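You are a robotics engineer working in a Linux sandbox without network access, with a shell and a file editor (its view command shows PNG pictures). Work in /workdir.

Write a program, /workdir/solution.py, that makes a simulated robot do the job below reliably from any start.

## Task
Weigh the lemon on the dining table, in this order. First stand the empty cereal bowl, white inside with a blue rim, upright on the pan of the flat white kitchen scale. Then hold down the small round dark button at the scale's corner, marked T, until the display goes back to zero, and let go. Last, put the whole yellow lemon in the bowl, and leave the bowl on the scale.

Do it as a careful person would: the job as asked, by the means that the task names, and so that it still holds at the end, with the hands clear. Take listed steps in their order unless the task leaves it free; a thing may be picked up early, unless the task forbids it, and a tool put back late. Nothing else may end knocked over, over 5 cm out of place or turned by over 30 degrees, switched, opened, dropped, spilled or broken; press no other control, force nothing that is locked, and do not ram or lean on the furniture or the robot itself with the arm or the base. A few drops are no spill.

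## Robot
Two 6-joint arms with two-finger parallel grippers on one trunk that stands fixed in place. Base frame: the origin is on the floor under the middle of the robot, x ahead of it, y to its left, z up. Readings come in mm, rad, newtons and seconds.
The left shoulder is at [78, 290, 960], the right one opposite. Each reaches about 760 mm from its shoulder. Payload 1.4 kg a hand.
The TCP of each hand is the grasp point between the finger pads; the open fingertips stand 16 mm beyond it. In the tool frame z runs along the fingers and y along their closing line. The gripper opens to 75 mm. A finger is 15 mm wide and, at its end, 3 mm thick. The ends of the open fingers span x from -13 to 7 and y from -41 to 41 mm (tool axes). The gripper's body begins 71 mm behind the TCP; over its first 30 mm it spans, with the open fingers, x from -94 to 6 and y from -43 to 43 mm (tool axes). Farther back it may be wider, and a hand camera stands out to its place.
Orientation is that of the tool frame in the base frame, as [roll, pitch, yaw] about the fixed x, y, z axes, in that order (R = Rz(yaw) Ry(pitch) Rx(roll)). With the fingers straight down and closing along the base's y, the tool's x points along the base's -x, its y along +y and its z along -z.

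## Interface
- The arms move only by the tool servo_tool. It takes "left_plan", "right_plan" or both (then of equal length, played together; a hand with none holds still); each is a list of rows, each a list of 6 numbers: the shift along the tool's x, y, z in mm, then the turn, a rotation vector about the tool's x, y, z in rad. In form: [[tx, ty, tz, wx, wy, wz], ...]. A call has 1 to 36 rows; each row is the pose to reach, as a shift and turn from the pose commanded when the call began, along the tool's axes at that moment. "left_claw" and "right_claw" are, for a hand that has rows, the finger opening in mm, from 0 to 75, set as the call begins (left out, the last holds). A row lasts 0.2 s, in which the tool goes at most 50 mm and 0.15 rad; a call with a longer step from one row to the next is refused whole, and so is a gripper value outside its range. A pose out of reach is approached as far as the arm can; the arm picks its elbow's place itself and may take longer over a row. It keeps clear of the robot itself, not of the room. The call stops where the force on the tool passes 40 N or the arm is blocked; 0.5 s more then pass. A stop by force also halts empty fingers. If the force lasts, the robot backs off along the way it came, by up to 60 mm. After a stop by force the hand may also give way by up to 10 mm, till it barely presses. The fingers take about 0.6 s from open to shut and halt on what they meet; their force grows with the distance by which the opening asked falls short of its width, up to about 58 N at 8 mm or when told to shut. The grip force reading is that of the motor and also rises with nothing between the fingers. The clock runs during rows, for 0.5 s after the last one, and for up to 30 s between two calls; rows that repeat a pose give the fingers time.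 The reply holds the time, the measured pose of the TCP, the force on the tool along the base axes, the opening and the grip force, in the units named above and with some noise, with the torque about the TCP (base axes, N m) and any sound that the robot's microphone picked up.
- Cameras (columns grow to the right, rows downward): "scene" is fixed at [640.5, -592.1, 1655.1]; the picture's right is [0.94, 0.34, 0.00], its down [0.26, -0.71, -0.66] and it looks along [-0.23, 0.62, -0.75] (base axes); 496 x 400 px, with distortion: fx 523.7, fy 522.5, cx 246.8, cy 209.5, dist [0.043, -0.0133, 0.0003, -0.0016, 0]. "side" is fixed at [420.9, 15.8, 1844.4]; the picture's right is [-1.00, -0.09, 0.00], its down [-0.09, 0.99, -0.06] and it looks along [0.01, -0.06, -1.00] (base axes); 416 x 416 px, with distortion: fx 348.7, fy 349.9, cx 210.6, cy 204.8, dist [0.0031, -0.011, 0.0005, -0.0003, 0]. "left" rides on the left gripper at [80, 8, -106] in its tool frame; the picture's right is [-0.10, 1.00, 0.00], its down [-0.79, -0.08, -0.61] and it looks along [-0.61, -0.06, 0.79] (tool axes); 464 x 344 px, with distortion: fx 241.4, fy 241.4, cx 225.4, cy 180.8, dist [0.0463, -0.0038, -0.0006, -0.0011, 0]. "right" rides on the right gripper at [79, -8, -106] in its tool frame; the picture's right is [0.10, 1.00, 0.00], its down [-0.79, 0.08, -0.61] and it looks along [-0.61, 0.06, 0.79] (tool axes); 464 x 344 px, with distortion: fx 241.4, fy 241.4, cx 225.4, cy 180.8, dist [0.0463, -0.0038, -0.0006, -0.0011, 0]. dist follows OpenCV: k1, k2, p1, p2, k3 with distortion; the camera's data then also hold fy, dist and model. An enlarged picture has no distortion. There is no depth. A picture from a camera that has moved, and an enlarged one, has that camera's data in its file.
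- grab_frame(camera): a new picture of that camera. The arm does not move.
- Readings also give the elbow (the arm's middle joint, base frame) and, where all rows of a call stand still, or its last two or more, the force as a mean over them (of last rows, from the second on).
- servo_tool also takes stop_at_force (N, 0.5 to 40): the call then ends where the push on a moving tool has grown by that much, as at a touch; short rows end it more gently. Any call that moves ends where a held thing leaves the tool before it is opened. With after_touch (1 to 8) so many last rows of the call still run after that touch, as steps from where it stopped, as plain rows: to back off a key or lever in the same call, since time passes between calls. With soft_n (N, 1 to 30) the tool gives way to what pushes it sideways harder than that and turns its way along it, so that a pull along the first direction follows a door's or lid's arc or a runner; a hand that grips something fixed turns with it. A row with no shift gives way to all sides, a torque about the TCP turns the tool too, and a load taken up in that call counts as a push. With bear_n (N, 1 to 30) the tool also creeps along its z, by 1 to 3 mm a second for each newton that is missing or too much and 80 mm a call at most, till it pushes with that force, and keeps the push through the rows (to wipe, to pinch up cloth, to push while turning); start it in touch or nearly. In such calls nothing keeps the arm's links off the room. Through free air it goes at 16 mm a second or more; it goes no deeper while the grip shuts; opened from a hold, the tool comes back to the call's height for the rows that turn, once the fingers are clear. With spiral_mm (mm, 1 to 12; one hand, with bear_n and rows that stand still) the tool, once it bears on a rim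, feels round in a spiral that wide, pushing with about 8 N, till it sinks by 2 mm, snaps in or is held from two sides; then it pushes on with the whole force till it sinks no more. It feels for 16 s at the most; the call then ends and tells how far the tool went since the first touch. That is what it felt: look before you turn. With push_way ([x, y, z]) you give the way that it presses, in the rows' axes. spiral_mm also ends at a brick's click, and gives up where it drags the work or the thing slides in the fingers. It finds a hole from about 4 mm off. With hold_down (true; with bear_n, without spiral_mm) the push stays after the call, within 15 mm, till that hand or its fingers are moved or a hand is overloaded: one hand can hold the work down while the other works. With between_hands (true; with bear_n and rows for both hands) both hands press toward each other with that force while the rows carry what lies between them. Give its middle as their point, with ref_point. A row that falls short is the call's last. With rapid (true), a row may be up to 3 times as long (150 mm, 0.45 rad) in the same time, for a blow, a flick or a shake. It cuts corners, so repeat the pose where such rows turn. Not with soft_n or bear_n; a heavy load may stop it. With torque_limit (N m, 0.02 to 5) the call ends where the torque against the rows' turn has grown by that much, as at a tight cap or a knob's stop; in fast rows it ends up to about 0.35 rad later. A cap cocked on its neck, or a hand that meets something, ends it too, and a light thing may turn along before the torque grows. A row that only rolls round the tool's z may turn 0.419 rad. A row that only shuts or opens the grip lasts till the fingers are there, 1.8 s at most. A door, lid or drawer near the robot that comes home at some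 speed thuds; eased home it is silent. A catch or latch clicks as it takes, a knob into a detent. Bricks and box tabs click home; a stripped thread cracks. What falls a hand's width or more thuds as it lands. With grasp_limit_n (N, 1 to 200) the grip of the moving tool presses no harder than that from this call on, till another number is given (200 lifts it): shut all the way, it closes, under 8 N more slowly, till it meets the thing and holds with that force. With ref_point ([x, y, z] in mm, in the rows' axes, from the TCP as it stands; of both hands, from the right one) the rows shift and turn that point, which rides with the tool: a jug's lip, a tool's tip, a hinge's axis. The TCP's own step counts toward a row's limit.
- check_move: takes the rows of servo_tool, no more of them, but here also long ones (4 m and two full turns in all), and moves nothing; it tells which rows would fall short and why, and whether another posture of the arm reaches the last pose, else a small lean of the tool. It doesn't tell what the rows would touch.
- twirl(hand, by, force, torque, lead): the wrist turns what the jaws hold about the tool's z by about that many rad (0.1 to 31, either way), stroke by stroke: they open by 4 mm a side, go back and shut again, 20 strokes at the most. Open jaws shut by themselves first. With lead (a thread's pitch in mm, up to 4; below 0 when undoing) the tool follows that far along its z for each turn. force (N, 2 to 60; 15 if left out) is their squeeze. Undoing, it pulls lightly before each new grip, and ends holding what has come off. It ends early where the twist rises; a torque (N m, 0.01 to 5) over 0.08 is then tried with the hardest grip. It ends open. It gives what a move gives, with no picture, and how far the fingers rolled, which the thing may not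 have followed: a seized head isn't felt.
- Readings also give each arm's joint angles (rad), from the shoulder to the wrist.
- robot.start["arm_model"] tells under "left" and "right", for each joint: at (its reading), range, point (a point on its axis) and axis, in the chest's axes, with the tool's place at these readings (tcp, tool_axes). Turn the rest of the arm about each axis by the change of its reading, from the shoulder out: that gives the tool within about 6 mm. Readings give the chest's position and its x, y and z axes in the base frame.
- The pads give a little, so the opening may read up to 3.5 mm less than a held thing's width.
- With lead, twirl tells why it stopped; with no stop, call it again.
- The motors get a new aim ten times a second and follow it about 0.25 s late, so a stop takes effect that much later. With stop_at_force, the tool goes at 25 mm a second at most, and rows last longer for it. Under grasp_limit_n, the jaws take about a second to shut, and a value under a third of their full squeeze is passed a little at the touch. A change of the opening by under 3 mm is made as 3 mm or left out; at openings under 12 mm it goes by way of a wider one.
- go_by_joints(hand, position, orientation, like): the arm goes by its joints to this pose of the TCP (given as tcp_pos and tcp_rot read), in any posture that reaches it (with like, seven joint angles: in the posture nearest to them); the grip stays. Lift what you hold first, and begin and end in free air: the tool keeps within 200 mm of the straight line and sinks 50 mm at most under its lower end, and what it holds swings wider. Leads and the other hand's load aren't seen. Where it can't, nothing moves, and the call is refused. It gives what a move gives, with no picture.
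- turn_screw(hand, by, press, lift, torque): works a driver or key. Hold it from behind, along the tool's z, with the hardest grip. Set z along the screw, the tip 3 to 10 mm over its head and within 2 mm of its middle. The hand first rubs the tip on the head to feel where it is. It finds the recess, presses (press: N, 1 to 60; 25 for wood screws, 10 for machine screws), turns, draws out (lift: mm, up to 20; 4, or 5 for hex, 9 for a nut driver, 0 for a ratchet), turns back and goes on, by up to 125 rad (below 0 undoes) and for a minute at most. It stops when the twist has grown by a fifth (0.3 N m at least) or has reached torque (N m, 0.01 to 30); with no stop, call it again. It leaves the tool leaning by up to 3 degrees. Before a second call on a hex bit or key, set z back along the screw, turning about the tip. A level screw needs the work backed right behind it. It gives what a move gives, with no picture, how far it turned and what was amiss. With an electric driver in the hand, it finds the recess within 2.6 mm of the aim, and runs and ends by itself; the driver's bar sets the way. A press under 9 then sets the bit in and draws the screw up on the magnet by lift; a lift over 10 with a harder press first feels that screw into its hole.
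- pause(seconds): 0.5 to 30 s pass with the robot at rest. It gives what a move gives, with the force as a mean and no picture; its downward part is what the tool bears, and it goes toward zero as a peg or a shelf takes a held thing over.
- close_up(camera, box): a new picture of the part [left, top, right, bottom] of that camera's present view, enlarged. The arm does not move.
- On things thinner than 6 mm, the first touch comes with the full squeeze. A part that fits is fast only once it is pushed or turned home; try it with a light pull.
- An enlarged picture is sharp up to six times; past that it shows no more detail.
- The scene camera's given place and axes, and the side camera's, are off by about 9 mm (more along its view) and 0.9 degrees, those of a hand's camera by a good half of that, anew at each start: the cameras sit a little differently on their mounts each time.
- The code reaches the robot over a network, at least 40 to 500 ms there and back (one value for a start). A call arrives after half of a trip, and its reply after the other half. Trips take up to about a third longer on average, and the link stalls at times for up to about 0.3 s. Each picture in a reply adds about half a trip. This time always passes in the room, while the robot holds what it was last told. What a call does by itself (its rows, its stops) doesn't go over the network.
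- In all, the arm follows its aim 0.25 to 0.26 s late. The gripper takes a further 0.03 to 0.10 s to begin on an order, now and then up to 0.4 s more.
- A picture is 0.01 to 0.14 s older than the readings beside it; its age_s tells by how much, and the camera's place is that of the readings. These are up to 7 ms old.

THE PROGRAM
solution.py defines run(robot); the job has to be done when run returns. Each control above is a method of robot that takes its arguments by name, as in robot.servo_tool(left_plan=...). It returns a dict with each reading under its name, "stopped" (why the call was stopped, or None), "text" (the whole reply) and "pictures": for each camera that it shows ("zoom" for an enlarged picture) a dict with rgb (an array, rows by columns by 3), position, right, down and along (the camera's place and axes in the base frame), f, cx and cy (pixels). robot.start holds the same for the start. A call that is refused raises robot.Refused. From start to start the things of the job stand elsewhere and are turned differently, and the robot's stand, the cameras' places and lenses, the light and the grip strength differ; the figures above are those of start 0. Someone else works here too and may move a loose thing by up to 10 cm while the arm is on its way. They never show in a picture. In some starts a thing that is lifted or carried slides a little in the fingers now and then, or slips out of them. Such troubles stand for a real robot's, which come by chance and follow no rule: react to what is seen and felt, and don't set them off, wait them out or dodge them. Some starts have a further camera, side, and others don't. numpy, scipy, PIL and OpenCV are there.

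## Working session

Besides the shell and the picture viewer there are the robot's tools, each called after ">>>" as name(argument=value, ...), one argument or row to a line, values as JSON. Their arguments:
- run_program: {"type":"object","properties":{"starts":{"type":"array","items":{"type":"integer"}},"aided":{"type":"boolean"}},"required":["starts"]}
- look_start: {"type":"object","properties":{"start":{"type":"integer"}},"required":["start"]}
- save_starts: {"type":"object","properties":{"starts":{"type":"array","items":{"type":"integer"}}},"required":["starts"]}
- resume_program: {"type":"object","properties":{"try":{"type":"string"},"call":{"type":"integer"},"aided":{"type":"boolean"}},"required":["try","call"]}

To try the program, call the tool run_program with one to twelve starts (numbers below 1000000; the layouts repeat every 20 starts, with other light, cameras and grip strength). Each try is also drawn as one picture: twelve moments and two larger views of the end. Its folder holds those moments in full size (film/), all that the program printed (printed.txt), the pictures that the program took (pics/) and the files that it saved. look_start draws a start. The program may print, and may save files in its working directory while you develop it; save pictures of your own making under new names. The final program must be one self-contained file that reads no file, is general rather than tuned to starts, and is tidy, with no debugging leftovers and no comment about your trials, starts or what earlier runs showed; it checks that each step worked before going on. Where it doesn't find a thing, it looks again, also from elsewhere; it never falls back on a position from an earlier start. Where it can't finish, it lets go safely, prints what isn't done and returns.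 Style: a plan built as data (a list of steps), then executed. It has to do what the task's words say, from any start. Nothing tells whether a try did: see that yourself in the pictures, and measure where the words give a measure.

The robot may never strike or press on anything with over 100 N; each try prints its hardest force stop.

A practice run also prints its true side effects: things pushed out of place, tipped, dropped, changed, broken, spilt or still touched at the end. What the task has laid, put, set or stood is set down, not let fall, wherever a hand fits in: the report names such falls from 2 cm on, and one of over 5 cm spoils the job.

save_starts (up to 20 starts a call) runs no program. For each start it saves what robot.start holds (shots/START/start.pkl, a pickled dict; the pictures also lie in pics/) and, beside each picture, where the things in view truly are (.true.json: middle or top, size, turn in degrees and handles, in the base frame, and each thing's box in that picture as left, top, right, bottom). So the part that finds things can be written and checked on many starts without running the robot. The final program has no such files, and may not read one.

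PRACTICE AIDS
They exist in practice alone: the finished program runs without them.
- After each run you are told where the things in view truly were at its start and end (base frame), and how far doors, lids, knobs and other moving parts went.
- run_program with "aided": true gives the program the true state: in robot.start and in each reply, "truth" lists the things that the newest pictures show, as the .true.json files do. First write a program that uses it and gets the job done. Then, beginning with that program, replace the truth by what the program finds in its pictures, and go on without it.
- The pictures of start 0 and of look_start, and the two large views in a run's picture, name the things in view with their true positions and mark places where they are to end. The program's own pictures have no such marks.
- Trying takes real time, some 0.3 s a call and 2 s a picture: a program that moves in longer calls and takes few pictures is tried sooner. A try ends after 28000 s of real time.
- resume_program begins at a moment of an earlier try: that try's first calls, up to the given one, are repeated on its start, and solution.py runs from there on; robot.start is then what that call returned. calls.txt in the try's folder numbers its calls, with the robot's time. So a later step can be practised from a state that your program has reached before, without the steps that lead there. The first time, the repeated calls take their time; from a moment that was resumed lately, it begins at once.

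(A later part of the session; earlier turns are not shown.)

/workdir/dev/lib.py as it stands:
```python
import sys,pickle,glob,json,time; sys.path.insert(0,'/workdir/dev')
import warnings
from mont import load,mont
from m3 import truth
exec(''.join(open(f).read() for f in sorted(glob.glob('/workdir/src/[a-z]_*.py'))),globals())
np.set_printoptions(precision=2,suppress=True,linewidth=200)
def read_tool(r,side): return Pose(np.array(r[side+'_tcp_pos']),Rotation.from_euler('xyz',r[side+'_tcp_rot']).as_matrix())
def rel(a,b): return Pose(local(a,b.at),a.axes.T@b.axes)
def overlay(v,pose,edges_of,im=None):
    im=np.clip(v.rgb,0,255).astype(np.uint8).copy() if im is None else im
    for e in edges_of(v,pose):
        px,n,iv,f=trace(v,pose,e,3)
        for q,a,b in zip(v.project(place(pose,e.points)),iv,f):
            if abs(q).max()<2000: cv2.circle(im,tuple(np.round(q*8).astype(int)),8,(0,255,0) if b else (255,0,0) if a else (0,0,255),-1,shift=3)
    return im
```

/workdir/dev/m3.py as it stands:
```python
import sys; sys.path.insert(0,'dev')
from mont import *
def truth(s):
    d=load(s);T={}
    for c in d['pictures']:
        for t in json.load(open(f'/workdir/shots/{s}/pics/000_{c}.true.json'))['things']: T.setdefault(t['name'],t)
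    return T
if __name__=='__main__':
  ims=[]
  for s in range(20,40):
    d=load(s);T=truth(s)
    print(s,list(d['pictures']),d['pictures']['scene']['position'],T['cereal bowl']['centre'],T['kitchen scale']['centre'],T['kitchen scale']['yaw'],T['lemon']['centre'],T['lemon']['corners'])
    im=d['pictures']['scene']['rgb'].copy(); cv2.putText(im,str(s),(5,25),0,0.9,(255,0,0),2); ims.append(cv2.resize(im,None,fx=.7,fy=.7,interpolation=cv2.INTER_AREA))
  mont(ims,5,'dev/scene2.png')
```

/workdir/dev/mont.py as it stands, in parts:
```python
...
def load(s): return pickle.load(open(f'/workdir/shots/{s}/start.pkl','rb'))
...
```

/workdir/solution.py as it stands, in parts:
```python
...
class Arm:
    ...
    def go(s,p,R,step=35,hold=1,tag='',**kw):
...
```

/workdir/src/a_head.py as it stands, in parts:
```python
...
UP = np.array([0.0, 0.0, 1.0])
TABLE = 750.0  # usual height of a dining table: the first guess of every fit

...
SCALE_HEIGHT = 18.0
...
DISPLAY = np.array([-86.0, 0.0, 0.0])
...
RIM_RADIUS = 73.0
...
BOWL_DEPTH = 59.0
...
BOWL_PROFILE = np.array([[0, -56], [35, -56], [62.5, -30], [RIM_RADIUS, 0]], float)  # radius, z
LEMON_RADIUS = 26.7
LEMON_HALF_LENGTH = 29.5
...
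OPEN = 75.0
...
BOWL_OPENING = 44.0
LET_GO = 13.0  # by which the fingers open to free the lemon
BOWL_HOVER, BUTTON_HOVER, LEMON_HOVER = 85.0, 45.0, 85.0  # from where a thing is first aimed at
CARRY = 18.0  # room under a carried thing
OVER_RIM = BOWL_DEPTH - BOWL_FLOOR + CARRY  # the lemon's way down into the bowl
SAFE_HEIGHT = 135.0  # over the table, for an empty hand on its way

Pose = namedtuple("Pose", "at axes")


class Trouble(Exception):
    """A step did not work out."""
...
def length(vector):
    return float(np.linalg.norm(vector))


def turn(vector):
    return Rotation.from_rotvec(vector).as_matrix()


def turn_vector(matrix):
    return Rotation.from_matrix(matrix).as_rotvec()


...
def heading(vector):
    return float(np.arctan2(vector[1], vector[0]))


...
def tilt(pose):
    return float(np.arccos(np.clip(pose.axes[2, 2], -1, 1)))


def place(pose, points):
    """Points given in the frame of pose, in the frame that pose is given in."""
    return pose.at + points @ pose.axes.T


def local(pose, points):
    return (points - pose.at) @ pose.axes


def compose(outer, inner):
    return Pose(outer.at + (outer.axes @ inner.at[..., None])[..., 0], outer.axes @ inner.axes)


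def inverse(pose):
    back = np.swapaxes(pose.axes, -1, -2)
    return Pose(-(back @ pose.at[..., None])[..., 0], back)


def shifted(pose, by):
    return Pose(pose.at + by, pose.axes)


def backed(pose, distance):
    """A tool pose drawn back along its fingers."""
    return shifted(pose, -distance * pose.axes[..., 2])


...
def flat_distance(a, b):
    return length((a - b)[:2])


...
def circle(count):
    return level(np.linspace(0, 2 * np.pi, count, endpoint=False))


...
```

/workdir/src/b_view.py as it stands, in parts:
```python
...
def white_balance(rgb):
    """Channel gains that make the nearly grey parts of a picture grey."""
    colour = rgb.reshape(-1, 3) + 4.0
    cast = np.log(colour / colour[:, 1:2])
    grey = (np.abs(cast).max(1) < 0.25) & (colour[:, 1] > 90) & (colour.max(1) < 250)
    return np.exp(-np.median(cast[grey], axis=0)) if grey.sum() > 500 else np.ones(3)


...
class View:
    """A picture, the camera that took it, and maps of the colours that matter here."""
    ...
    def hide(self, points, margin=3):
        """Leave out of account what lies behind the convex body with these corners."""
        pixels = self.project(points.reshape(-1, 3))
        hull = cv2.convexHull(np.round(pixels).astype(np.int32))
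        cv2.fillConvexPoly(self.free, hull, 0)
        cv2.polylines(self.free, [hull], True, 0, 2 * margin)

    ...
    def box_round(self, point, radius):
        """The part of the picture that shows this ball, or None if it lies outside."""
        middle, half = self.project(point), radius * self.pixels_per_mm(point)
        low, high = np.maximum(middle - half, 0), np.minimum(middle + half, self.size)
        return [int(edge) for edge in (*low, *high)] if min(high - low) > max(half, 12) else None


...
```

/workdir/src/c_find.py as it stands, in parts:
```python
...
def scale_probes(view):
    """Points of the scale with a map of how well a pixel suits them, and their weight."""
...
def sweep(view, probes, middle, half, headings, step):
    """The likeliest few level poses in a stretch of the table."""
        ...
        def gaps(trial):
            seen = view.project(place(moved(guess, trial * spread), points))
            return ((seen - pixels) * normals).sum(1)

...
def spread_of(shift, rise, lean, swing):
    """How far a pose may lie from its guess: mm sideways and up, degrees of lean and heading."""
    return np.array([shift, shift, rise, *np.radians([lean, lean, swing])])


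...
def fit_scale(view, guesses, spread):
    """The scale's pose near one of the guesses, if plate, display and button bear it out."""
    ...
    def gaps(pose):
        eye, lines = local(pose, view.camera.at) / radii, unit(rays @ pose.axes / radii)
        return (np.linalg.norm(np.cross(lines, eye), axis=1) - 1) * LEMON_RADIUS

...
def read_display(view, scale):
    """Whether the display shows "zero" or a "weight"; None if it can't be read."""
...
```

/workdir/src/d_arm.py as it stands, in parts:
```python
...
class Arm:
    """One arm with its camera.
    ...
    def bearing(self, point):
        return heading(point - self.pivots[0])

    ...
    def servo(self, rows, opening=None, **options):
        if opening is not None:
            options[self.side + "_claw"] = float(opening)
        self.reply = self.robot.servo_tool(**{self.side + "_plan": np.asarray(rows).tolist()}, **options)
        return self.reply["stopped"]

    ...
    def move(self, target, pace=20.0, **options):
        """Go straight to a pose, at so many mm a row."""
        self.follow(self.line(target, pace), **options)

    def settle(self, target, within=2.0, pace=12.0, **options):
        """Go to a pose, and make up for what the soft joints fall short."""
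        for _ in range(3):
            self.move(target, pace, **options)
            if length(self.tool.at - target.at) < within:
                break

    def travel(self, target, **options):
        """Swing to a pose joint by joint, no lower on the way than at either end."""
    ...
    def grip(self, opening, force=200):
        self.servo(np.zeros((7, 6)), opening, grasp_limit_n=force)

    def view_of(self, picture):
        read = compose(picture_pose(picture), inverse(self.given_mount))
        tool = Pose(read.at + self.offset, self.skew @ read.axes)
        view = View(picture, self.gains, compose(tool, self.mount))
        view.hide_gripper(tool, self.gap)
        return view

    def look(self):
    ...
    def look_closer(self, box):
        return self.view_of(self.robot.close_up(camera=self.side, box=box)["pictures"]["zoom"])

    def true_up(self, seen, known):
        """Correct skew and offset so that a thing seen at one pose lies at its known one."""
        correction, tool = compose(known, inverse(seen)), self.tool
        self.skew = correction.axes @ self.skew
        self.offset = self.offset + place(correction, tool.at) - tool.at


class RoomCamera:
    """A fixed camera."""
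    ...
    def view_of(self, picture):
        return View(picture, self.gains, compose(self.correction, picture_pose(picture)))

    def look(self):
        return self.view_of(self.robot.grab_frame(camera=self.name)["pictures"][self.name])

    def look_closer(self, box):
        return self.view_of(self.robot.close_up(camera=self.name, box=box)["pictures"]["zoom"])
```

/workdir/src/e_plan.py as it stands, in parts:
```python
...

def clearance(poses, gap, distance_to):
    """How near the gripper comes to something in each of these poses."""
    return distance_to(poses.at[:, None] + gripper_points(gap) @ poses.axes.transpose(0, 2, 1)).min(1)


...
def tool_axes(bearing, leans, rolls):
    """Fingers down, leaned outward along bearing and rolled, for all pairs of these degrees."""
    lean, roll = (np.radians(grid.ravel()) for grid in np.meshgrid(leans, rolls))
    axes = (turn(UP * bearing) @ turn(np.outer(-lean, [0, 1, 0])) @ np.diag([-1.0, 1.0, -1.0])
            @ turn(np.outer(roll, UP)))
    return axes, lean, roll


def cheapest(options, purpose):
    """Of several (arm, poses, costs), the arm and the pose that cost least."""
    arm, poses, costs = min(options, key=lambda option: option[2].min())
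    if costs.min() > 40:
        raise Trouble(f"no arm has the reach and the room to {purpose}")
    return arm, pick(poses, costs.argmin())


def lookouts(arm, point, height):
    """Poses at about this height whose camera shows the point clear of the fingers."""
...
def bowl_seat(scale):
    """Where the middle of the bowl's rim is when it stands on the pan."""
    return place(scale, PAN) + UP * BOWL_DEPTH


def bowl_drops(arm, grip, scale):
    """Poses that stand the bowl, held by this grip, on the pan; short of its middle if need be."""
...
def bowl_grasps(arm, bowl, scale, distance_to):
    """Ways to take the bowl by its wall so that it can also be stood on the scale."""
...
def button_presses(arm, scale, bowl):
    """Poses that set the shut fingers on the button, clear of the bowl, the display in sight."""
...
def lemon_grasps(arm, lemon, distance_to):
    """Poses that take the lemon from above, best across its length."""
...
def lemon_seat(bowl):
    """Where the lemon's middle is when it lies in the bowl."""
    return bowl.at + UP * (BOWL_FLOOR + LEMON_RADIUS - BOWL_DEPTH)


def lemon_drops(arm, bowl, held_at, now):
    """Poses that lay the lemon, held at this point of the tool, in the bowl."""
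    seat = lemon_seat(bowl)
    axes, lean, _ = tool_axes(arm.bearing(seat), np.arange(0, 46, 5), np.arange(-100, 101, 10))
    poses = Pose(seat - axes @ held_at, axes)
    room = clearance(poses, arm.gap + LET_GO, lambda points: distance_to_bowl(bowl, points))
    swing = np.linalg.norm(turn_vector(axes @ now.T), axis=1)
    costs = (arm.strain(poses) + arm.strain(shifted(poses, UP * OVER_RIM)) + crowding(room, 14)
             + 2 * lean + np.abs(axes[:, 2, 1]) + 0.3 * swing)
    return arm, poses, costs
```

```bash
cd /workdir; python - <<'EOF'
p='src/e_plan.py'; s=open(p).read()
s=s.replace("    poses = Pose(seat - axes @ held_at, axes)\n","    poses = Pose(seat + 2 * UP - axes @ held_at, axes)\n")
s=s.replace("def lemon_drops(arm, bowl, held_at, now):","def lemon_drops(arm, bowl, held_at):")
s=s.replace("turn_vector(axes @ now.T)","turn_vector(axes @ arm.tool.axes.T)")
open(p,'w').write(s)
p='src/a_head.py'; s=open(p).read()
s=s.replace("TABLE = 750.0  # usual height of a dining table: the first guess of every fit","TABLE = 750.0  # the table's top; every camera is trued to this height by its sight of the scale\nTABLE_MIDDLE, TABLE_HALF = np.array([550.0, 0.0, TABLE]), (300, 560)  # the part within reach")
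s=s.replace("SAFE_HEIGHT = 135.0  # over the table, for an empty hand on its way\n","""SAFE_HEIGHT = 135.0  # over the table, for an empty hand on its way
BOWL_SQUEEZE, LEMON_SQUEEZE = 45.0, 16.0
BUTTON_PUSHES = (8.0, 15.0, 22.0, 30.0)
SETBACKS = 9  # after so many the job is given up
""")
open(p,'w').write(s)
EOF
cat > src/f_job.py <<'EOF'

# ---------------------------------------------------------------- the job

Hold = namedtuple("Hold", "thing grip taken_at gap")


def standing(pose, height):
    """The level pose at this height over the table that has the place and heading of pose."""
    return Pose(np.array([*pose.at[:2], TABLE + height]), turn(UP * heading(pose.axes[:, 0])))


def no_lower(pose, height):
    return shifted(pose, UP * max(0.0, TABLE + height - pose.at[2]))


def search(eye, thing, middle, half):
    """Look for a thing in a stretch of the table, and at each likely spot more closely."""
    view = eye.look()
    headings = np.linspace(0, 2 * np.pi, thing.headings, endpoint=False)
    middle = np.array([*middle[:2], TABLE + thing.height])
    for guess in sweep(view, thing.probes(view), middle, half, headings, thing.step):
        box = view.box_round(guess.at, thing.radius)
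        pose = box and thing.fit(eye.look_closer(box), [guess], spread_of(15, 12, 4, 8))
        if pose:
            return pose
    return None


class Job:
    """What is known of the table, with the actions and checks that the plan is made of."""

    def __init__(self, robot):
        self.robot = robot
        self.arms = [Arm(robot, side) for side in ("left", "right")]
        self.cameras = [RoomCamera(robot, name) for name in ("scene", "side")
                        if name in robot.start["pictures"]]
        self.arm = None
        self.known, self.trued, self.parked = {}, set(), set()
        self.hold = None
        self.tared = self.weighed = False

    # ---- moving about

    def rise(self):
        """Draw the hand at work back along its fingers to a safe height."""
        tool = self.arm.tool
        short = TABLE + SAFE_HEIGHT - tool.at[2]
        if short > 20:
            self.arm.move(backed(tool, short / max(-tool.axes[2, 2], 0.7)))

    def park(self, arm):
        if arm not in self.parked:
            self.arm, outward = arm, np.sign(arm.pivots[0, 1])
            self.rise()
            spot = np.array([*arm.pivots[0, :2], TABLE]) + [230, 50 * outward, 215]
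            arm.travel(Pose(spot, tool_axes(arm.bearing(spot), [10], [0])[0][0]), opening=OPEN)
            self.parked.add(arm)

    def approach(self, arm, hover, opening):
        """Bring an empty hand to a pose from above, with the other one out of its way."""
        for other in self.arms:
            if other is not arm:
                self.park(other)
        self.arm = arm
        self.parked.discard(arm)
        self.rise()
        arm.travel(no_lower(hover, SAFE_HEIGHT), opening=opening)
        arm.settle(hover, within=6)

    def room(self, *things):
        """A function that tells how far points are from the table and these things on it."""
        def distance_to(points):
            distances = [points[..., 2] - TABLE]
            for thing in things:
                distances.append(DISTANCE_TO[thing](self.known[thing], points))
            return np.min(distances, axis=0)
        return distance_to

    # ---- seeing

    def find(self, thing):
        """Look for a thing with the fixed cameras, and then with each hand from above."""
        for camera in self.cameras:
            pose = search(camera, thing, TABLE_MIDDLE, TABLE_HALF)
            if pose:
                return camera, pose
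        for ahead, aside in ((0, 0), (0, 1), (0, -1), (1, 0.5), (1, -0.5), (-1, 0.5), (-1, -0.5)):
            spot = TABLE_MIDDLE + [130 * ahead, 280 * aside, 0]
            arm, hover = cheapest([lookouts(arm, spot, TABLE + 220) for arm in self.arms], "look round")
            self.approach(arm, hover, OPEN)
            pose = search(arm, thing, spot, (200, 200))
            if pose:
                return arm, pose
        raise Trouble(f"the {thing.name} is nowhere to be seen")

    def survey(self):
        self.clear_hands()
        if SCALE not in self.known:
            self.trued.clear()
            eye, seen = self.find(SCALE)
            self.known = {SCALE: standing(seen, SCALE_HEIGHT)}
            eye.true_up(seen, self.known[SCALE])
        for thing in (BOWL, LEMON):
            if thing not in self.known:
                self.known[thing] = self.find(thing)[1]

    def hand_view(self, *hidden):
        view = self.arm.look()
        for thing in hidden:
            pose = self.known[thing]
            if self.hold and self.hold.thing is thing:
                pose = compose(self.arm.tool, inverse(self.hold.grip))
            view.hide(place(pose, HULL[thing]))
        return view

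    def seek(self, thing, view, spread):
        """A thing's pose in a hand's picture: where it is expected, or else near there."""
        guess = self.known[thing]
        pose = thing.fit(view, [guess], spread)
        if pose is None:
            guesses = sweep(view, thing.probes(view), guess.at, (130, 130),
                            [heading(guess.axes[:, 0])], thing.step)
            pose = thing.fit(view, guesses, spread)
        return pose

    def sight(self, thing):
        """Bring a thing's place up to date. Gives how far that is from the last one."""
        spread = spread_of(15, 8, 4, 1) if thing is BOWL else spread_of(30, 2, 1, 1)
        pose = self.seek(thing, self.hand_view(), spread)
        before = self.known.pop(thing)
        if pose is None:
            raise Trouble(f"the {thing.name} is not where it was")
        self.known[thing] = pose
        return length(pose.at - before.at)

    def sight_scale(self, spread):
        """True the arm up by the scale, which serves as the landmark. Tells if it was seen."""
        seen = self.seek(SCALE, self.hand_view(BOWL), spread)
        if seen is None:
            return False
        known = self.known[SCALE]
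        swing = length(turn_vector(seen.axes @ known.axes.T))
        if length(seen.at - known.at) > 65 or swing > np.radians(12):
            self.known.clear()
            raise Trouble("the scale has been moved")
        self.arm.true_up(seen, known)
        return True

    def get_bearings(self, arm):
        """Before its first task, an arm looks at its own fingers and at the scale."""
        if arm in self.trued:
            return
        for height, ahead in ((150, -35), (190, -20), (120, -60), (220, -70)):
            spot = place(self.known[SCALE], np.array([ahead, 0, 0]))
            self.approach(arm, cheapest([lookouts(arm, spot, TABLE + height)], "see the scale")[1], OPEN)
            if self.sight_scale(spread_of(25, 20, 4, 6)) and arm.calibrated:
                self.trued.add(arm)
                return
        self.known.clear()
        raise Trouble(f"the {arm.side} hand's camera can't make out the scale and the fingers")

    def display(self):
        """What the display shows, by the first camera that can read it."""
        scale = self.known[SCALE]
        for eye in (self.arm, *self.cameras):
            view = self.hand_view(BOWL) if eye is self.arm else eye.look()
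            if eye is not self.arm:
                box = view.box_round(place(scale, DISPLAY), 110)
                view = box and eye.look_closer(box)
            seen = view and self.seek(SCALE, view, spread_of(8, 8, 2, 2))
            shown = seen and read_display(view, seen)
            if shown:
                return shown
        return None

    # ---- taking hold

    def line_up(self, thing, options, hover, opening):
        """Come down toward a thing in stages, looking at it anew at each. Gives the grasp."""
        for _ in range(4):
            arm, grasp = cheapest([options(arm) for arm in self.arms], f"take the {thing.name}")
            self.get_bearings(arm)
            planned_for = self.known[thing]
            self.approach(arm, backed(grasp, hover), opening)
            for distance, leeway in ((hover, 18), (0.4 * hover, 10)):
                arm.settle(backed(grasp, distance), within=4)
                if self.sight(thing) > leeway:
                    break
                seen = self.known[thing]
                if thing is BOWL:
                    grasp = compose(compose(seen, inverse(planned_for)), grasp)
                else:
                    grasp = shifted(grasp, seen.at - planned_for.at)
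                planned_for = seen
            else:
                return grasp
        raise Trouble(f"the {thing.name} does not stay put")

    def take(self, thing, grasp, squeeze, gaps):
        arm = self.arm
        arm.settle(backed(grasp, 28), within=2)
        arm.move(grasp, pace=8, stop_at_force=30)
        arm.settle(grasp, within=2.5, pace=6)
        arm.grip(0, squeeze)
        self.hold = Hold(thing, compose(inverse(self.known[thing]), arm.tool), arm.tool, arm.gap)
        if not gaps[0] < arm.gap < gaps[1]:
            raise Trouble(f"the fingers missed the {thing.name}")

    def check_hold(self):
        """See that the thing is still in the fingers, and how it lies there now."""
        arm, thing = self.arm, self.hold.thing
        expected = compose(arm.tool, inverse(self.hold.grip))
        spread = spread_of(6, 6, 8, 0.1) if thing is BOWL else spread_of(4, 4, 1, 1)
        seen = thing.fit(arm.look(), [expected], spread)
        if not self.holding() or seen is None or length(seen.at - expected.at) > 40:
            raise Trouble(f"the {thing.name} has slipped")
        self.hold = self.hold._replace(grip=compose(inverse(seen), arm.tool))

    def holding(self):
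        return self.hold is not None and self.arm.gap > max(0.6 * self.hold.gap, 1.0)

    def let_go(self):
        arm, thing = self.arm, self.hold.thing
        self.known[thing] = compose(arm.tool, inverse(self.hold.grip))
        arm.grip(BOWL_OPENING if thing is BOWL else min(OPEN, self.hold.gap + LET_GO))
        self.hold = None

    def recover(self):
        """After a setback: put back what is held, draw the hand away, and look again."""
        if self.hold:
            thing, taken_at = self.hold.thing, self.hold.taken_at
            try:
                if self.holding() and length(self.arm.tool.at - taken_at.at) > 5:
                    height = max(self.arm.tool.at[2], taken_at.at[2] + CARRY) - TABLE
                    self.arm.move(no_lower(self.arm.tool, height))
                    self.arm.move(no_lower(taken_at, height))
                    self.arm.move(taken_at, pace=8, stop_at_force=20)
            finally:
                self.let_go()
                del self.known[thing]
        if self.arm:
            self.rise()

    # ---- the bowl

    def take_bowl(self):
        def options(arm):
            return bowl_grasps(arm, self.known[BOWL], self.known[SCALE], self.room(SCALE, LEMON))

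        self.take(BOWL, self.line_up(BOWL, options, BOWL_HOVER, BOWL_OPENING), BOWL_SQUEEZE, (1, 12))

    def stand_bowl_on_pan(self):
        arm, scale, start = self.arm, self.known[SCALE], self.known[BOWL].at
        way = start + np.linspace(0, 1, 20)[:, None] * (bowl_seat(scale) - start)
        lemon_near = np.linalg.norm((way - self.known[LEMON].at)[:, :2], axis=1).min() < 105
        floor = TABLE + (2 * LEMON_RADIUS if lemon_near else SCALE_HEIGHT)
        lift = floor + CARRY + BOWL_DEPTH - start[2]
        arm.settle(shifted(arm.tool, UP * lift), within=5, pace=10)
        self.check_hold()
        drop = cheapest([bowl_drops(arm, self.hold.grip, scale)], "stand the bowl on the pan")[1]
        seat = compose(drop, inverse(self.hold.grip))
        arm.move(shifted(drop, UP * (floor + CARRY - scale.at[2])), pace=16)
        self.check_hold()
        self.sight_scale(spread_of(8, 6, 1.5, 1.5))
        drop = compose(seat, self.hold.grip)
        arm.settle(shifted(drop, UP * 10), within=3, pace=8)
        arm.move(shifted(drop, -3 * UP), pace=4)
        self.let_go()
        arm.move(backed(arm.tool, BOWL_HOVER), pace=14)
        self.sight(BOWL)

    def bowl_on_pan(self):
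        bowl, seat = self.known[BOWL], bowl_seat(self.known[SCALE])
        return (flat_distance(bowl.at, seat) < 21 and abs(bowl.at[2] - seat[2]) < 12
                and tilt(bowl) < np.radians(8))

    # ---- the button

    def aim_at_button(self):
        """Bring the shut fingers to just over the button."""
        scale, bowl = self.known[SCALE], self.known[BOWL]
        arm, press = cheapest([button_presses(arm, scale, bowl) for arm in self.arms], "press T")
        self.get_bearings(arm)
        self.approach(arm, shifted(press, UP * BUTTON_HOVER), 0)
        for height in (BUTTON_HOVER, 14):
            arm.settle(shifted(press, UP * height), within=2.5, pace=8)
            if not self.sight_scale(spread_of(8, 8, 2, 2)):
                self.trued.discard(arm)
                raise Trouble("the button is not to be seen")
        arm.settle(shifted(press, UP * 4), within=1.5, pace=4)

    def hold_button(self):
        """Hold the button down, harder if need be, till the display shows zero; then let go."""
        arm, above = self.arm, shifted(self.arm.tool, UP * 25)
        downward = (-UP @ arm.tool.axes).tolist()
        for push in BUTTON_PUSHES:
            arm.servo(np.zeros((15, 6)), bear_n=push, hold_down=True, push_way=downward)
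            if self.display() == "zero":
                break
        arm.settle(above, within=6, pace=10)
        self.tared = self.display() == "zero"
        self.rise()
        if not self.tared:
            raise Trouble("the display has not gone back to zero")

    # ---- the lemon

    def take_lemon(self):
        def options(arm):
            return lemon_grasps(arm, self.known[LEMON], self.room(SCALE, BOWL))

        self.take(LEMON, self.line_up(LEMON, options, LEMON_HOVER, OPEN), LEMON_SQUEEZE, (42, 68))

    def lay_lemon_in_bowl(self):
        arm = self.arm
        arm.move(shifted(arm.tool, UP * 1.5 * CARRY), pace=10)
        self.check_hold()
        bowl = self.known[BOWL]
        drop = cheapest([lemon_drops(arm, bowl, inverse(self.hold.grip).at)], "reach into the bowl")[1]
        over = shifted(drop, UP * OVER_RIM)
        away = (arm.tool.at - over.at) * [1, 1, 0]
        beside = min(1.0, (RIM_RADIUS + LEMON_RADIUS + 30) / length(away))
        arm.move(Pose(over.at + beside * away, arm.tool.axes), pace=16)
        arm.settle(over, within=5, pace=16)
        self.check_hold()
        bowl = self.seek(BOWL, self.hand_view(LEMON), spread_of(12, 5, 2, 1))
        self.known[BOWL] = bowl or self.known[BOWL]
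        if not self.bowl_on_pan():
            raise Trouble("the bowl has left the pan")
        held_at = inverse(self.hold.grip).at
        drop = Pose(lemon_seat(self.known[BOWL]) + 2 * UP - drop.axes @ held_at, drop.axes)
        arm.settle(shifted(drop, UP * 35), within=3, pace=12)
        arm.settle(drop, within=3, pace=6)
        self.let_go()
        arm.move(shifted(arm.tool, UP * OVER_RIM), pace=12)
        self.sight(BOWL)
        self.sight(LEMON)

    def lemon_in_bowl(self):
        return flat_distance(self.known[LEMON].at, self.known[BOWL].at) < 45

    # ---- the end

    def clear_hands(self):
        for arm in sorted(self.arms, key=lambda arm: arm is not self.arm):
            self.park(arm)


Step = namedtuple("Step", "goal actions done")
PLAN = [
    Step("find the scale, the bowl and the lemon", [Job.survey], lambda job: len(job.known) == 3),
    Step("stand the bowl on the scale", [Job.take_bowl, Job.stand_bowl_on_pan], Job.bowl_on_pan),
    Step("hold T till the display shows zero", [Job.aim_at_button, Job.hold_button], lambda job: job.tared),
    Step("put the lemon in the bowl", [Job.take_lemon, Job.lay_lemon_in_bowl], Job.lemon_in_bowl),
    Step("take the hands away", [Job.clear_hands], lambda job: len(job.parked) == 2),
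]


def run(robot):
    """Always work on the first step whose result is not there, till there is none."""
    job = Job(robot)
    setbacks = 0
    while True:
        step = next((step for step in PLAN if not step.done(job)), None)
        if step is None:
            print("Done: the lemon is in the bowl, on the tared scale.")
            return
        if setbacks == SETBACKS:
            print("Not done:", "; ".join(later.goal for later in PLAN[PLAN.index(step):]))
            return
        try:
            for action in step.actions:
                action(job)
            if not step.done(job):
                raise Trouble("the result is not as it should be")
        except (Trouble, robot.Refused) as trouble:
            print(f"Setback in '{step.goal}': {trouble}")
            setbacks += 1
            try:
                job.recover()
            except (Trouble, robot.Refused) as trouble:
                print(f"Setback in letting go: {trouble}")
EOF
python - <<'EOF'
p='/workdir/src/e_plan.py'; s=open(p).read()
s=s.replace('''def clearance(poses''','''def distance_to_lemon(lemon, points):
    return np.linalg.norm(points - lemon.at, axis=-1) - LEMON_HALF_LENGTH


DISTANCE_TO = {SCALE: distance_to_scale, BOWL: distance_to_bowl, LEMON: distance_to_lemon}
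HULL = {BOWL: np.vstack([circle(32) * (radius + 3) + UP * z for radius, z in BOWL_PROFILE[1:]]),
        LEMON: np.vstack([33 * (np.cos(up) * circle(12) + np.sin(up) * UP) for up in np.linspace(-1.2, 1.2, 5)])}


def clearance(poses''')
open(p,'w').write(s)
p='/workdir/src/d_arm.py'; s=open(p).read()
s+='''
    def true_up(self, seen, known):
        self.correction = compose(compose(known, inverse(seen)), self.correction)
'''
open(p,'w').write(s)
EOF
cat > dev/wrap.py <<'EOF'


# ================================================================ DEV WRAPPER (not in the final file)
import pickle as _pickle, time as _time, traceback as _tb
np.set_printoptions(precision=1, suppress=True, linewidth=200)
DEV = globals().get("DEV", {})
_job_run = run
_STATE = {}

class _Proxy:
    def __init__(self, robot):
        self._r = robot; self.Refused = robot.Refused
        self.start = dict(robot.start)
        if DEV.get("noside"):
            self.start["pictures"] = {k: v for k, v in robot.start["pictures"].items() if k != "side"}
        self.log = [("start", {}, robot.start)]
        self.truth = {}
        self._note(robot.start)
    def _note(self, r):
        for t in r.get("truth", None) or []:
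            self.truth[t["name"]] = t
    def __getattr__(self, name):
        f = getattr(self._r, name)
        def call(**kw):
            try:
                r = f(**kw)
            except self.Refused as e:
                self.log.append((name, kw, {"refused": str(e)})); print("   REFUSED", name, e); raise
            self.log.append((name, kw, r)); self._note(r)
            n = len(self.log) - 1
            if name == "servo_tool":
                side = "left" if "left_plan" in kw else "right"
                rows = np.array(kw[side + "_plan"])
                opt = {k: v for k, v in kw.items() if not k.endswith("_plan") and k != "push_way"}
                print(f"   {n} t{r['time']:.0f} {side[0]} n{len(rows)} d{length(rows[-1,:3]):.0f} w{np.degrees(length(rows[-1,3:])):.0f} -> {np.array(r[side+'_tcp_pos'])} F{np.array(r[side+'_ft_force'])} gap {r[side+'_finger_gap']} {opt or ''} {r['stopped'] or ''}",
                      *[k for k in r if "reach" in k or "sound" in k], r.get("sound", ""))
            else:
                print(f"   {n} {name} {kw}")
            return r
        return call

def _true(name):
    t = _STATE["p"].truth.get(name)
    return None if t is None else np.array(t["centre"])

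_NAMES = {"bowl": ("cereal bowl", 28), "lemon": ("lemon", 0), "scale": ("kitchen scale", 9)}
def _vs_truth(job, thing, pose):
    s, t = _true("kitchen scale"), _true(_NAMES[thing.name][0])
    if s is None or t is None or SCALE not in job.known: return ""
    return f"err {local(job.known[SCALE], pose.at) - (t + UP * _NAMES[thing.name][1] - s - UP * 9)}"

def _trace(cls, name, after=None):
    f = getattr(cls, name)
    def g(self, *a, **k):
        if after is None: print(f"{cls.__name__}.{name}")
        r = f(self, *a, **k)
        if after: print(f" {name}:", after(self, r, *a))
        return r
    setattr(cls, name, g)

def _pp(p): return None if p is None else f"{p.at} tilt {np.degrees(tilt(p)):.1f}"
_trace(Job, "seek", lambda j, r, thing, *a: f"{thing.name} {_pp(r)} " + (_vs_truth(j, thing, r) if r else ""))
_trace(Job, "find", lambda j, r, thing: f"{thing.name} {_pp(r[1])} " + _vs_truth(j, thing, r[1]))
_trace(Job, "display", lambda j, r, *a: r)
_trace(Job, "check_hold", lambda j, r: f"in tool {inverse(j.hold.grip).at} " + _pp(compose(j.arm.tool, inverse(j.hold.grip))) + _vs_truth(j, j.hold.thing, compose(j.arm.tool, inverse(j.hold.grip))))
_trace(Arm, "true_up", lambda a, r, *x: f"{a.side} skew {np.degrees(turn_vector(a.skew))} offset {a.offset} mount {a.mount.at - a.given_mount.at} {a.calibrated}")
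for _s in PLAN:
    for _i, _a in enumerate(_s.actions):
        def _w(job, _a=_a):
            _STATE["job"] = job
            print("==", _a.__name__); _a(job)
        _s.actions[_i] = _w
_trace(Job, "recover")

def run(robot):
    p = _STATE["p"] = _Proxy(robot)
    t0 = _time.process_time()
    try:
        _job_run(p)
    except Exception:
        print("CRASH", _tb.format_exc())
    finally:
        print("cpu", round(_time.process_time() - t0, 1), "calls", len(p.log))
        if not DEV.get("replay"):
            _pickle.dump(p.log, open("log.pkl", "wb"))
EOF
cat > build.sh <<'EOF'
#!/bin/bash
# build.sh [final | 'dev options dict']
cd /workdir
cat src/[a-z]_*.py > solution.py
if [ "$1" != final ]; then echo "DEV = ${1:-{\}}" >> solution.py; cat dev/wrap.py >> solution.py; fi
python -c "import ast;ast.parse(open('solution.py').read())" && wc -l solution.py
EOF
chmod +x build.sh; ./build.sh; tail -95 solution.py | head -8
```

```text
1407 solution.py
            if not step.done(job):
                raise Trouble("the result is not as it should be")
        except (Trouble, robot.Refused) as trouble:
            print(f"Setback in '{step.goal}': {trouble}")
            setbacks += 1
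            try:
                job.recover()
            except (Trouble, robot.Refused) as trouble:
```

```bash
cd /workdir/dev; cat > t_disp.py <<'EOF'
from lib import *
L=pickle.load(open('/workdir/runs/004_start9/log.pkl','rb')); d=L[0][1]; last=d
class R: pass
r=R(); r.start=d; a=Arm(r,'left')
S=Pose(np.array(truth(9)['kitchen scale']['centre'])+UP*9,np.eye(3))
for t,x in L[1:]:
    if 'time' in x: a.reply=x
    for c,p in x.get('pictures',{}).items():
        if t in ('b','bz','c','cz','d','oz'):
            v=a.view_of(p) if t!='oz' else View(p,white_balance(d['pictures']['side']['rgb']))
            g=sweep(v,scale_probes(v),S.at,(60,60),[0],12); s=fit_scale(v,g,spread_of(25,20,4,8))
            print(t,s and read_display(v,s))
EOF
python t_disp.py; cd ..; tail -90 solution.py | grep -n "^DEV"
```

```text
b None
bz None
c zero
cz zero
d weight
oz zero
5:DEV = {}
11:DEV = globals().get("DEV", {})
```

>>> run_program(
  starts=[1],
  aided=true,
)

```text
start 1: the program ran to its end; ended at 292 s after 209 calls; force stops 0; side effects: none; picture: runs/005_start1/film.png
truly, at the start (base frame, mm): cereal bowl middle [462.0, -287.0, 781.0], turned 173.0 degrees; kitchen scale pan top [568.0, 10.0, 768.0], turned -90.0 degrees; kitchen scale tare button middle [464.0, -45.0, 769.0], slid to -0.0 (shut 0.0, open 2.0); lemon middle [440.0, 130.0, 777.0]; kitchen scale middle [550.0, 10.0, 759.0], turned -90.0 degrees
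truly, at the end (base frame, mm): cereal bowl middle [576.0, 14.0, 799.0], turned 170.0 degrees; kitchen scale pan top [568.0, 10.0, 768.0], turned -90.0 degrees; kitchen scale tare button middle [464.0, -45.0, 769.0], slid to -0.0 (shut 0.0, open 2.0); lemon middle [576.0, 6.0, 802.0]; slate mat middle [657.0, 376.0, 753.0], turned 178.0 degrees
truly, parts that move: kitchen scale tare button slides from 0 (shut) to 2 (open) mm: -0 at the start, -0 to 2 on the way, -0 at the end
 t255 l n2 d2 w0 -> [445.6 121.1 869.1] F[ 3.3 -3.  -0.2] gap 75.1   
   184 grab_frame {'camera': 'left'}
 seek: lemon [441.1 134.7 778.3] tilt 0.0 err [-0.7  2.9  1.3]
   185 t257 l n6 d54 w0 -> [446.9 129.  825.2] F[-0.5  0.2  2. ] gap 75.1   
   186 t258 l n2 d10 w1 -> [442.6 129.7 814.4] F[-1.8  0.7  1.1] gap 75.1   
   187 grab_frame {'camera': 'left'}
 seek: lemon [439.6 133.6 775.7] tilt 0.0 err [-2.1  1.8 -1.3]
   188 t259 l n2 d7 w0 -> [444.  127.8 809.2] F[0.  0.3 1.8] gap 75.1   
   189 t260 l n2 d3 w0 -> [442.1 128.6 805.9] F[-1.5  2.1  1.1] gap 75.1   
   190 t262 l n5 d27 w0 -> [442.9 126.5 781.1] F[1.2 0.6 1.9] gap 75.1 {'stop_at_force': 30}  
   191 t263 l n2 d2 w0 -> [441.9 127.3 778.6] F[-0.5  0.6  0.9] gap 75.1   
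   192 t266 l n7 d0 w0 -> [441.1 127.7 777.7] F[-1.2  0.7  1.8] gap 52.9 {'grasp_limit_n': 16.0, 'left_claw': 0.0}  
== lay_lemon_in_bowl
   193 t268 l n4 d27 w0 -> [434.9 132.1 789.9] F[-0.8  0.5 -2.7] gap 52.9   
   194 grab_frame {'camera': 'left'}
 check_hold: in tool [-5.3 -0.1  3.4] [431.5 137.  785.9] tilt 2.0err [-3.3  2.1 -2.1]
   195 t270 l n8 d102 w0 -> [478.3  91.8 886.5] F[-6.4  3.5 -1.8] gap 52.9   
   196 t275 l n21 d127 w91 -> [568.8   9.4 876. ] F[-4.7  3.5 -2.4] gap 52.9   
   197 grab_frame {'camera': 'left'}
 check_hold: in tool [-6.2 -0.9  3.3] [573.5  14.9 876.2] tilt 34.3err [-0.2 -1.7  1.2]
   198 grab_frame {'camera': 'left'}
 seek: bowl [574.9  13.9 831.2] tilt 2.1 err [-1.8 -0.7  4.2]
   199 t277 l n4 d34 w1 -> [572.5   6.4 842.2] F[ 3.4 -0.5  1.5] gap 52.9   
   200 t278 l n2 d3 w0 -> [569.4   8.7 837.8] F[-1.   0.6 -1. ] gap 52.9   
   201 t279 l n2 d4 w0 -> [569.4   9.  837.3] F[ 0.7 -0.5 -0.5] gap 52.9   
   202 t281 l n7 d31 w0 -> [572.4   7.8 818.9] F[0.4 0.1 1.8] gap 52.9   
   203 t282 l n4 d13 w1 -> [569.8   7.9 803.9] F[-1.1  1.5  0.7] gap 52.9   
   204 t284 l n7 d0 w0 -> [570.    8.1 803.9] F[-1.6  0.6  1.9] gap 65.9 {'grasp_limit_n': 200, 'left_claw': 65.9}  
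   205 t286 l n7 d71 w0 -> [569.1   8.8 861.4] F[ 0.1  0.6 -1.8] gap 65.9   
   206 grab_frame {'camera': 'left'}
 seek: bowl [575.1  15.3 831.9] tilt 2.2 err [-1.5  0.8  4.9]
   207 grab_frame {'camera': 'left'}
 seek: lemon [577.8   5.7 804.2] tilt 35.1 err [ 1.2 -0.8  2.2]
== clear_hands
   208 t288 l n3 d29 w0 -> [559.8  14.1 893.7] F[ 5.9 -3.   0.1] gap 65.9   
   209 t292 l n18 d429 w48 -> [291.3 339.8 968.3] F[ 2.7 -0.8  1.9] gap 75.1 {'left_claw': 75.0}  
Done: the lemon is in the bowl, on the tared scale.
cpu 9.6 calls 210
```

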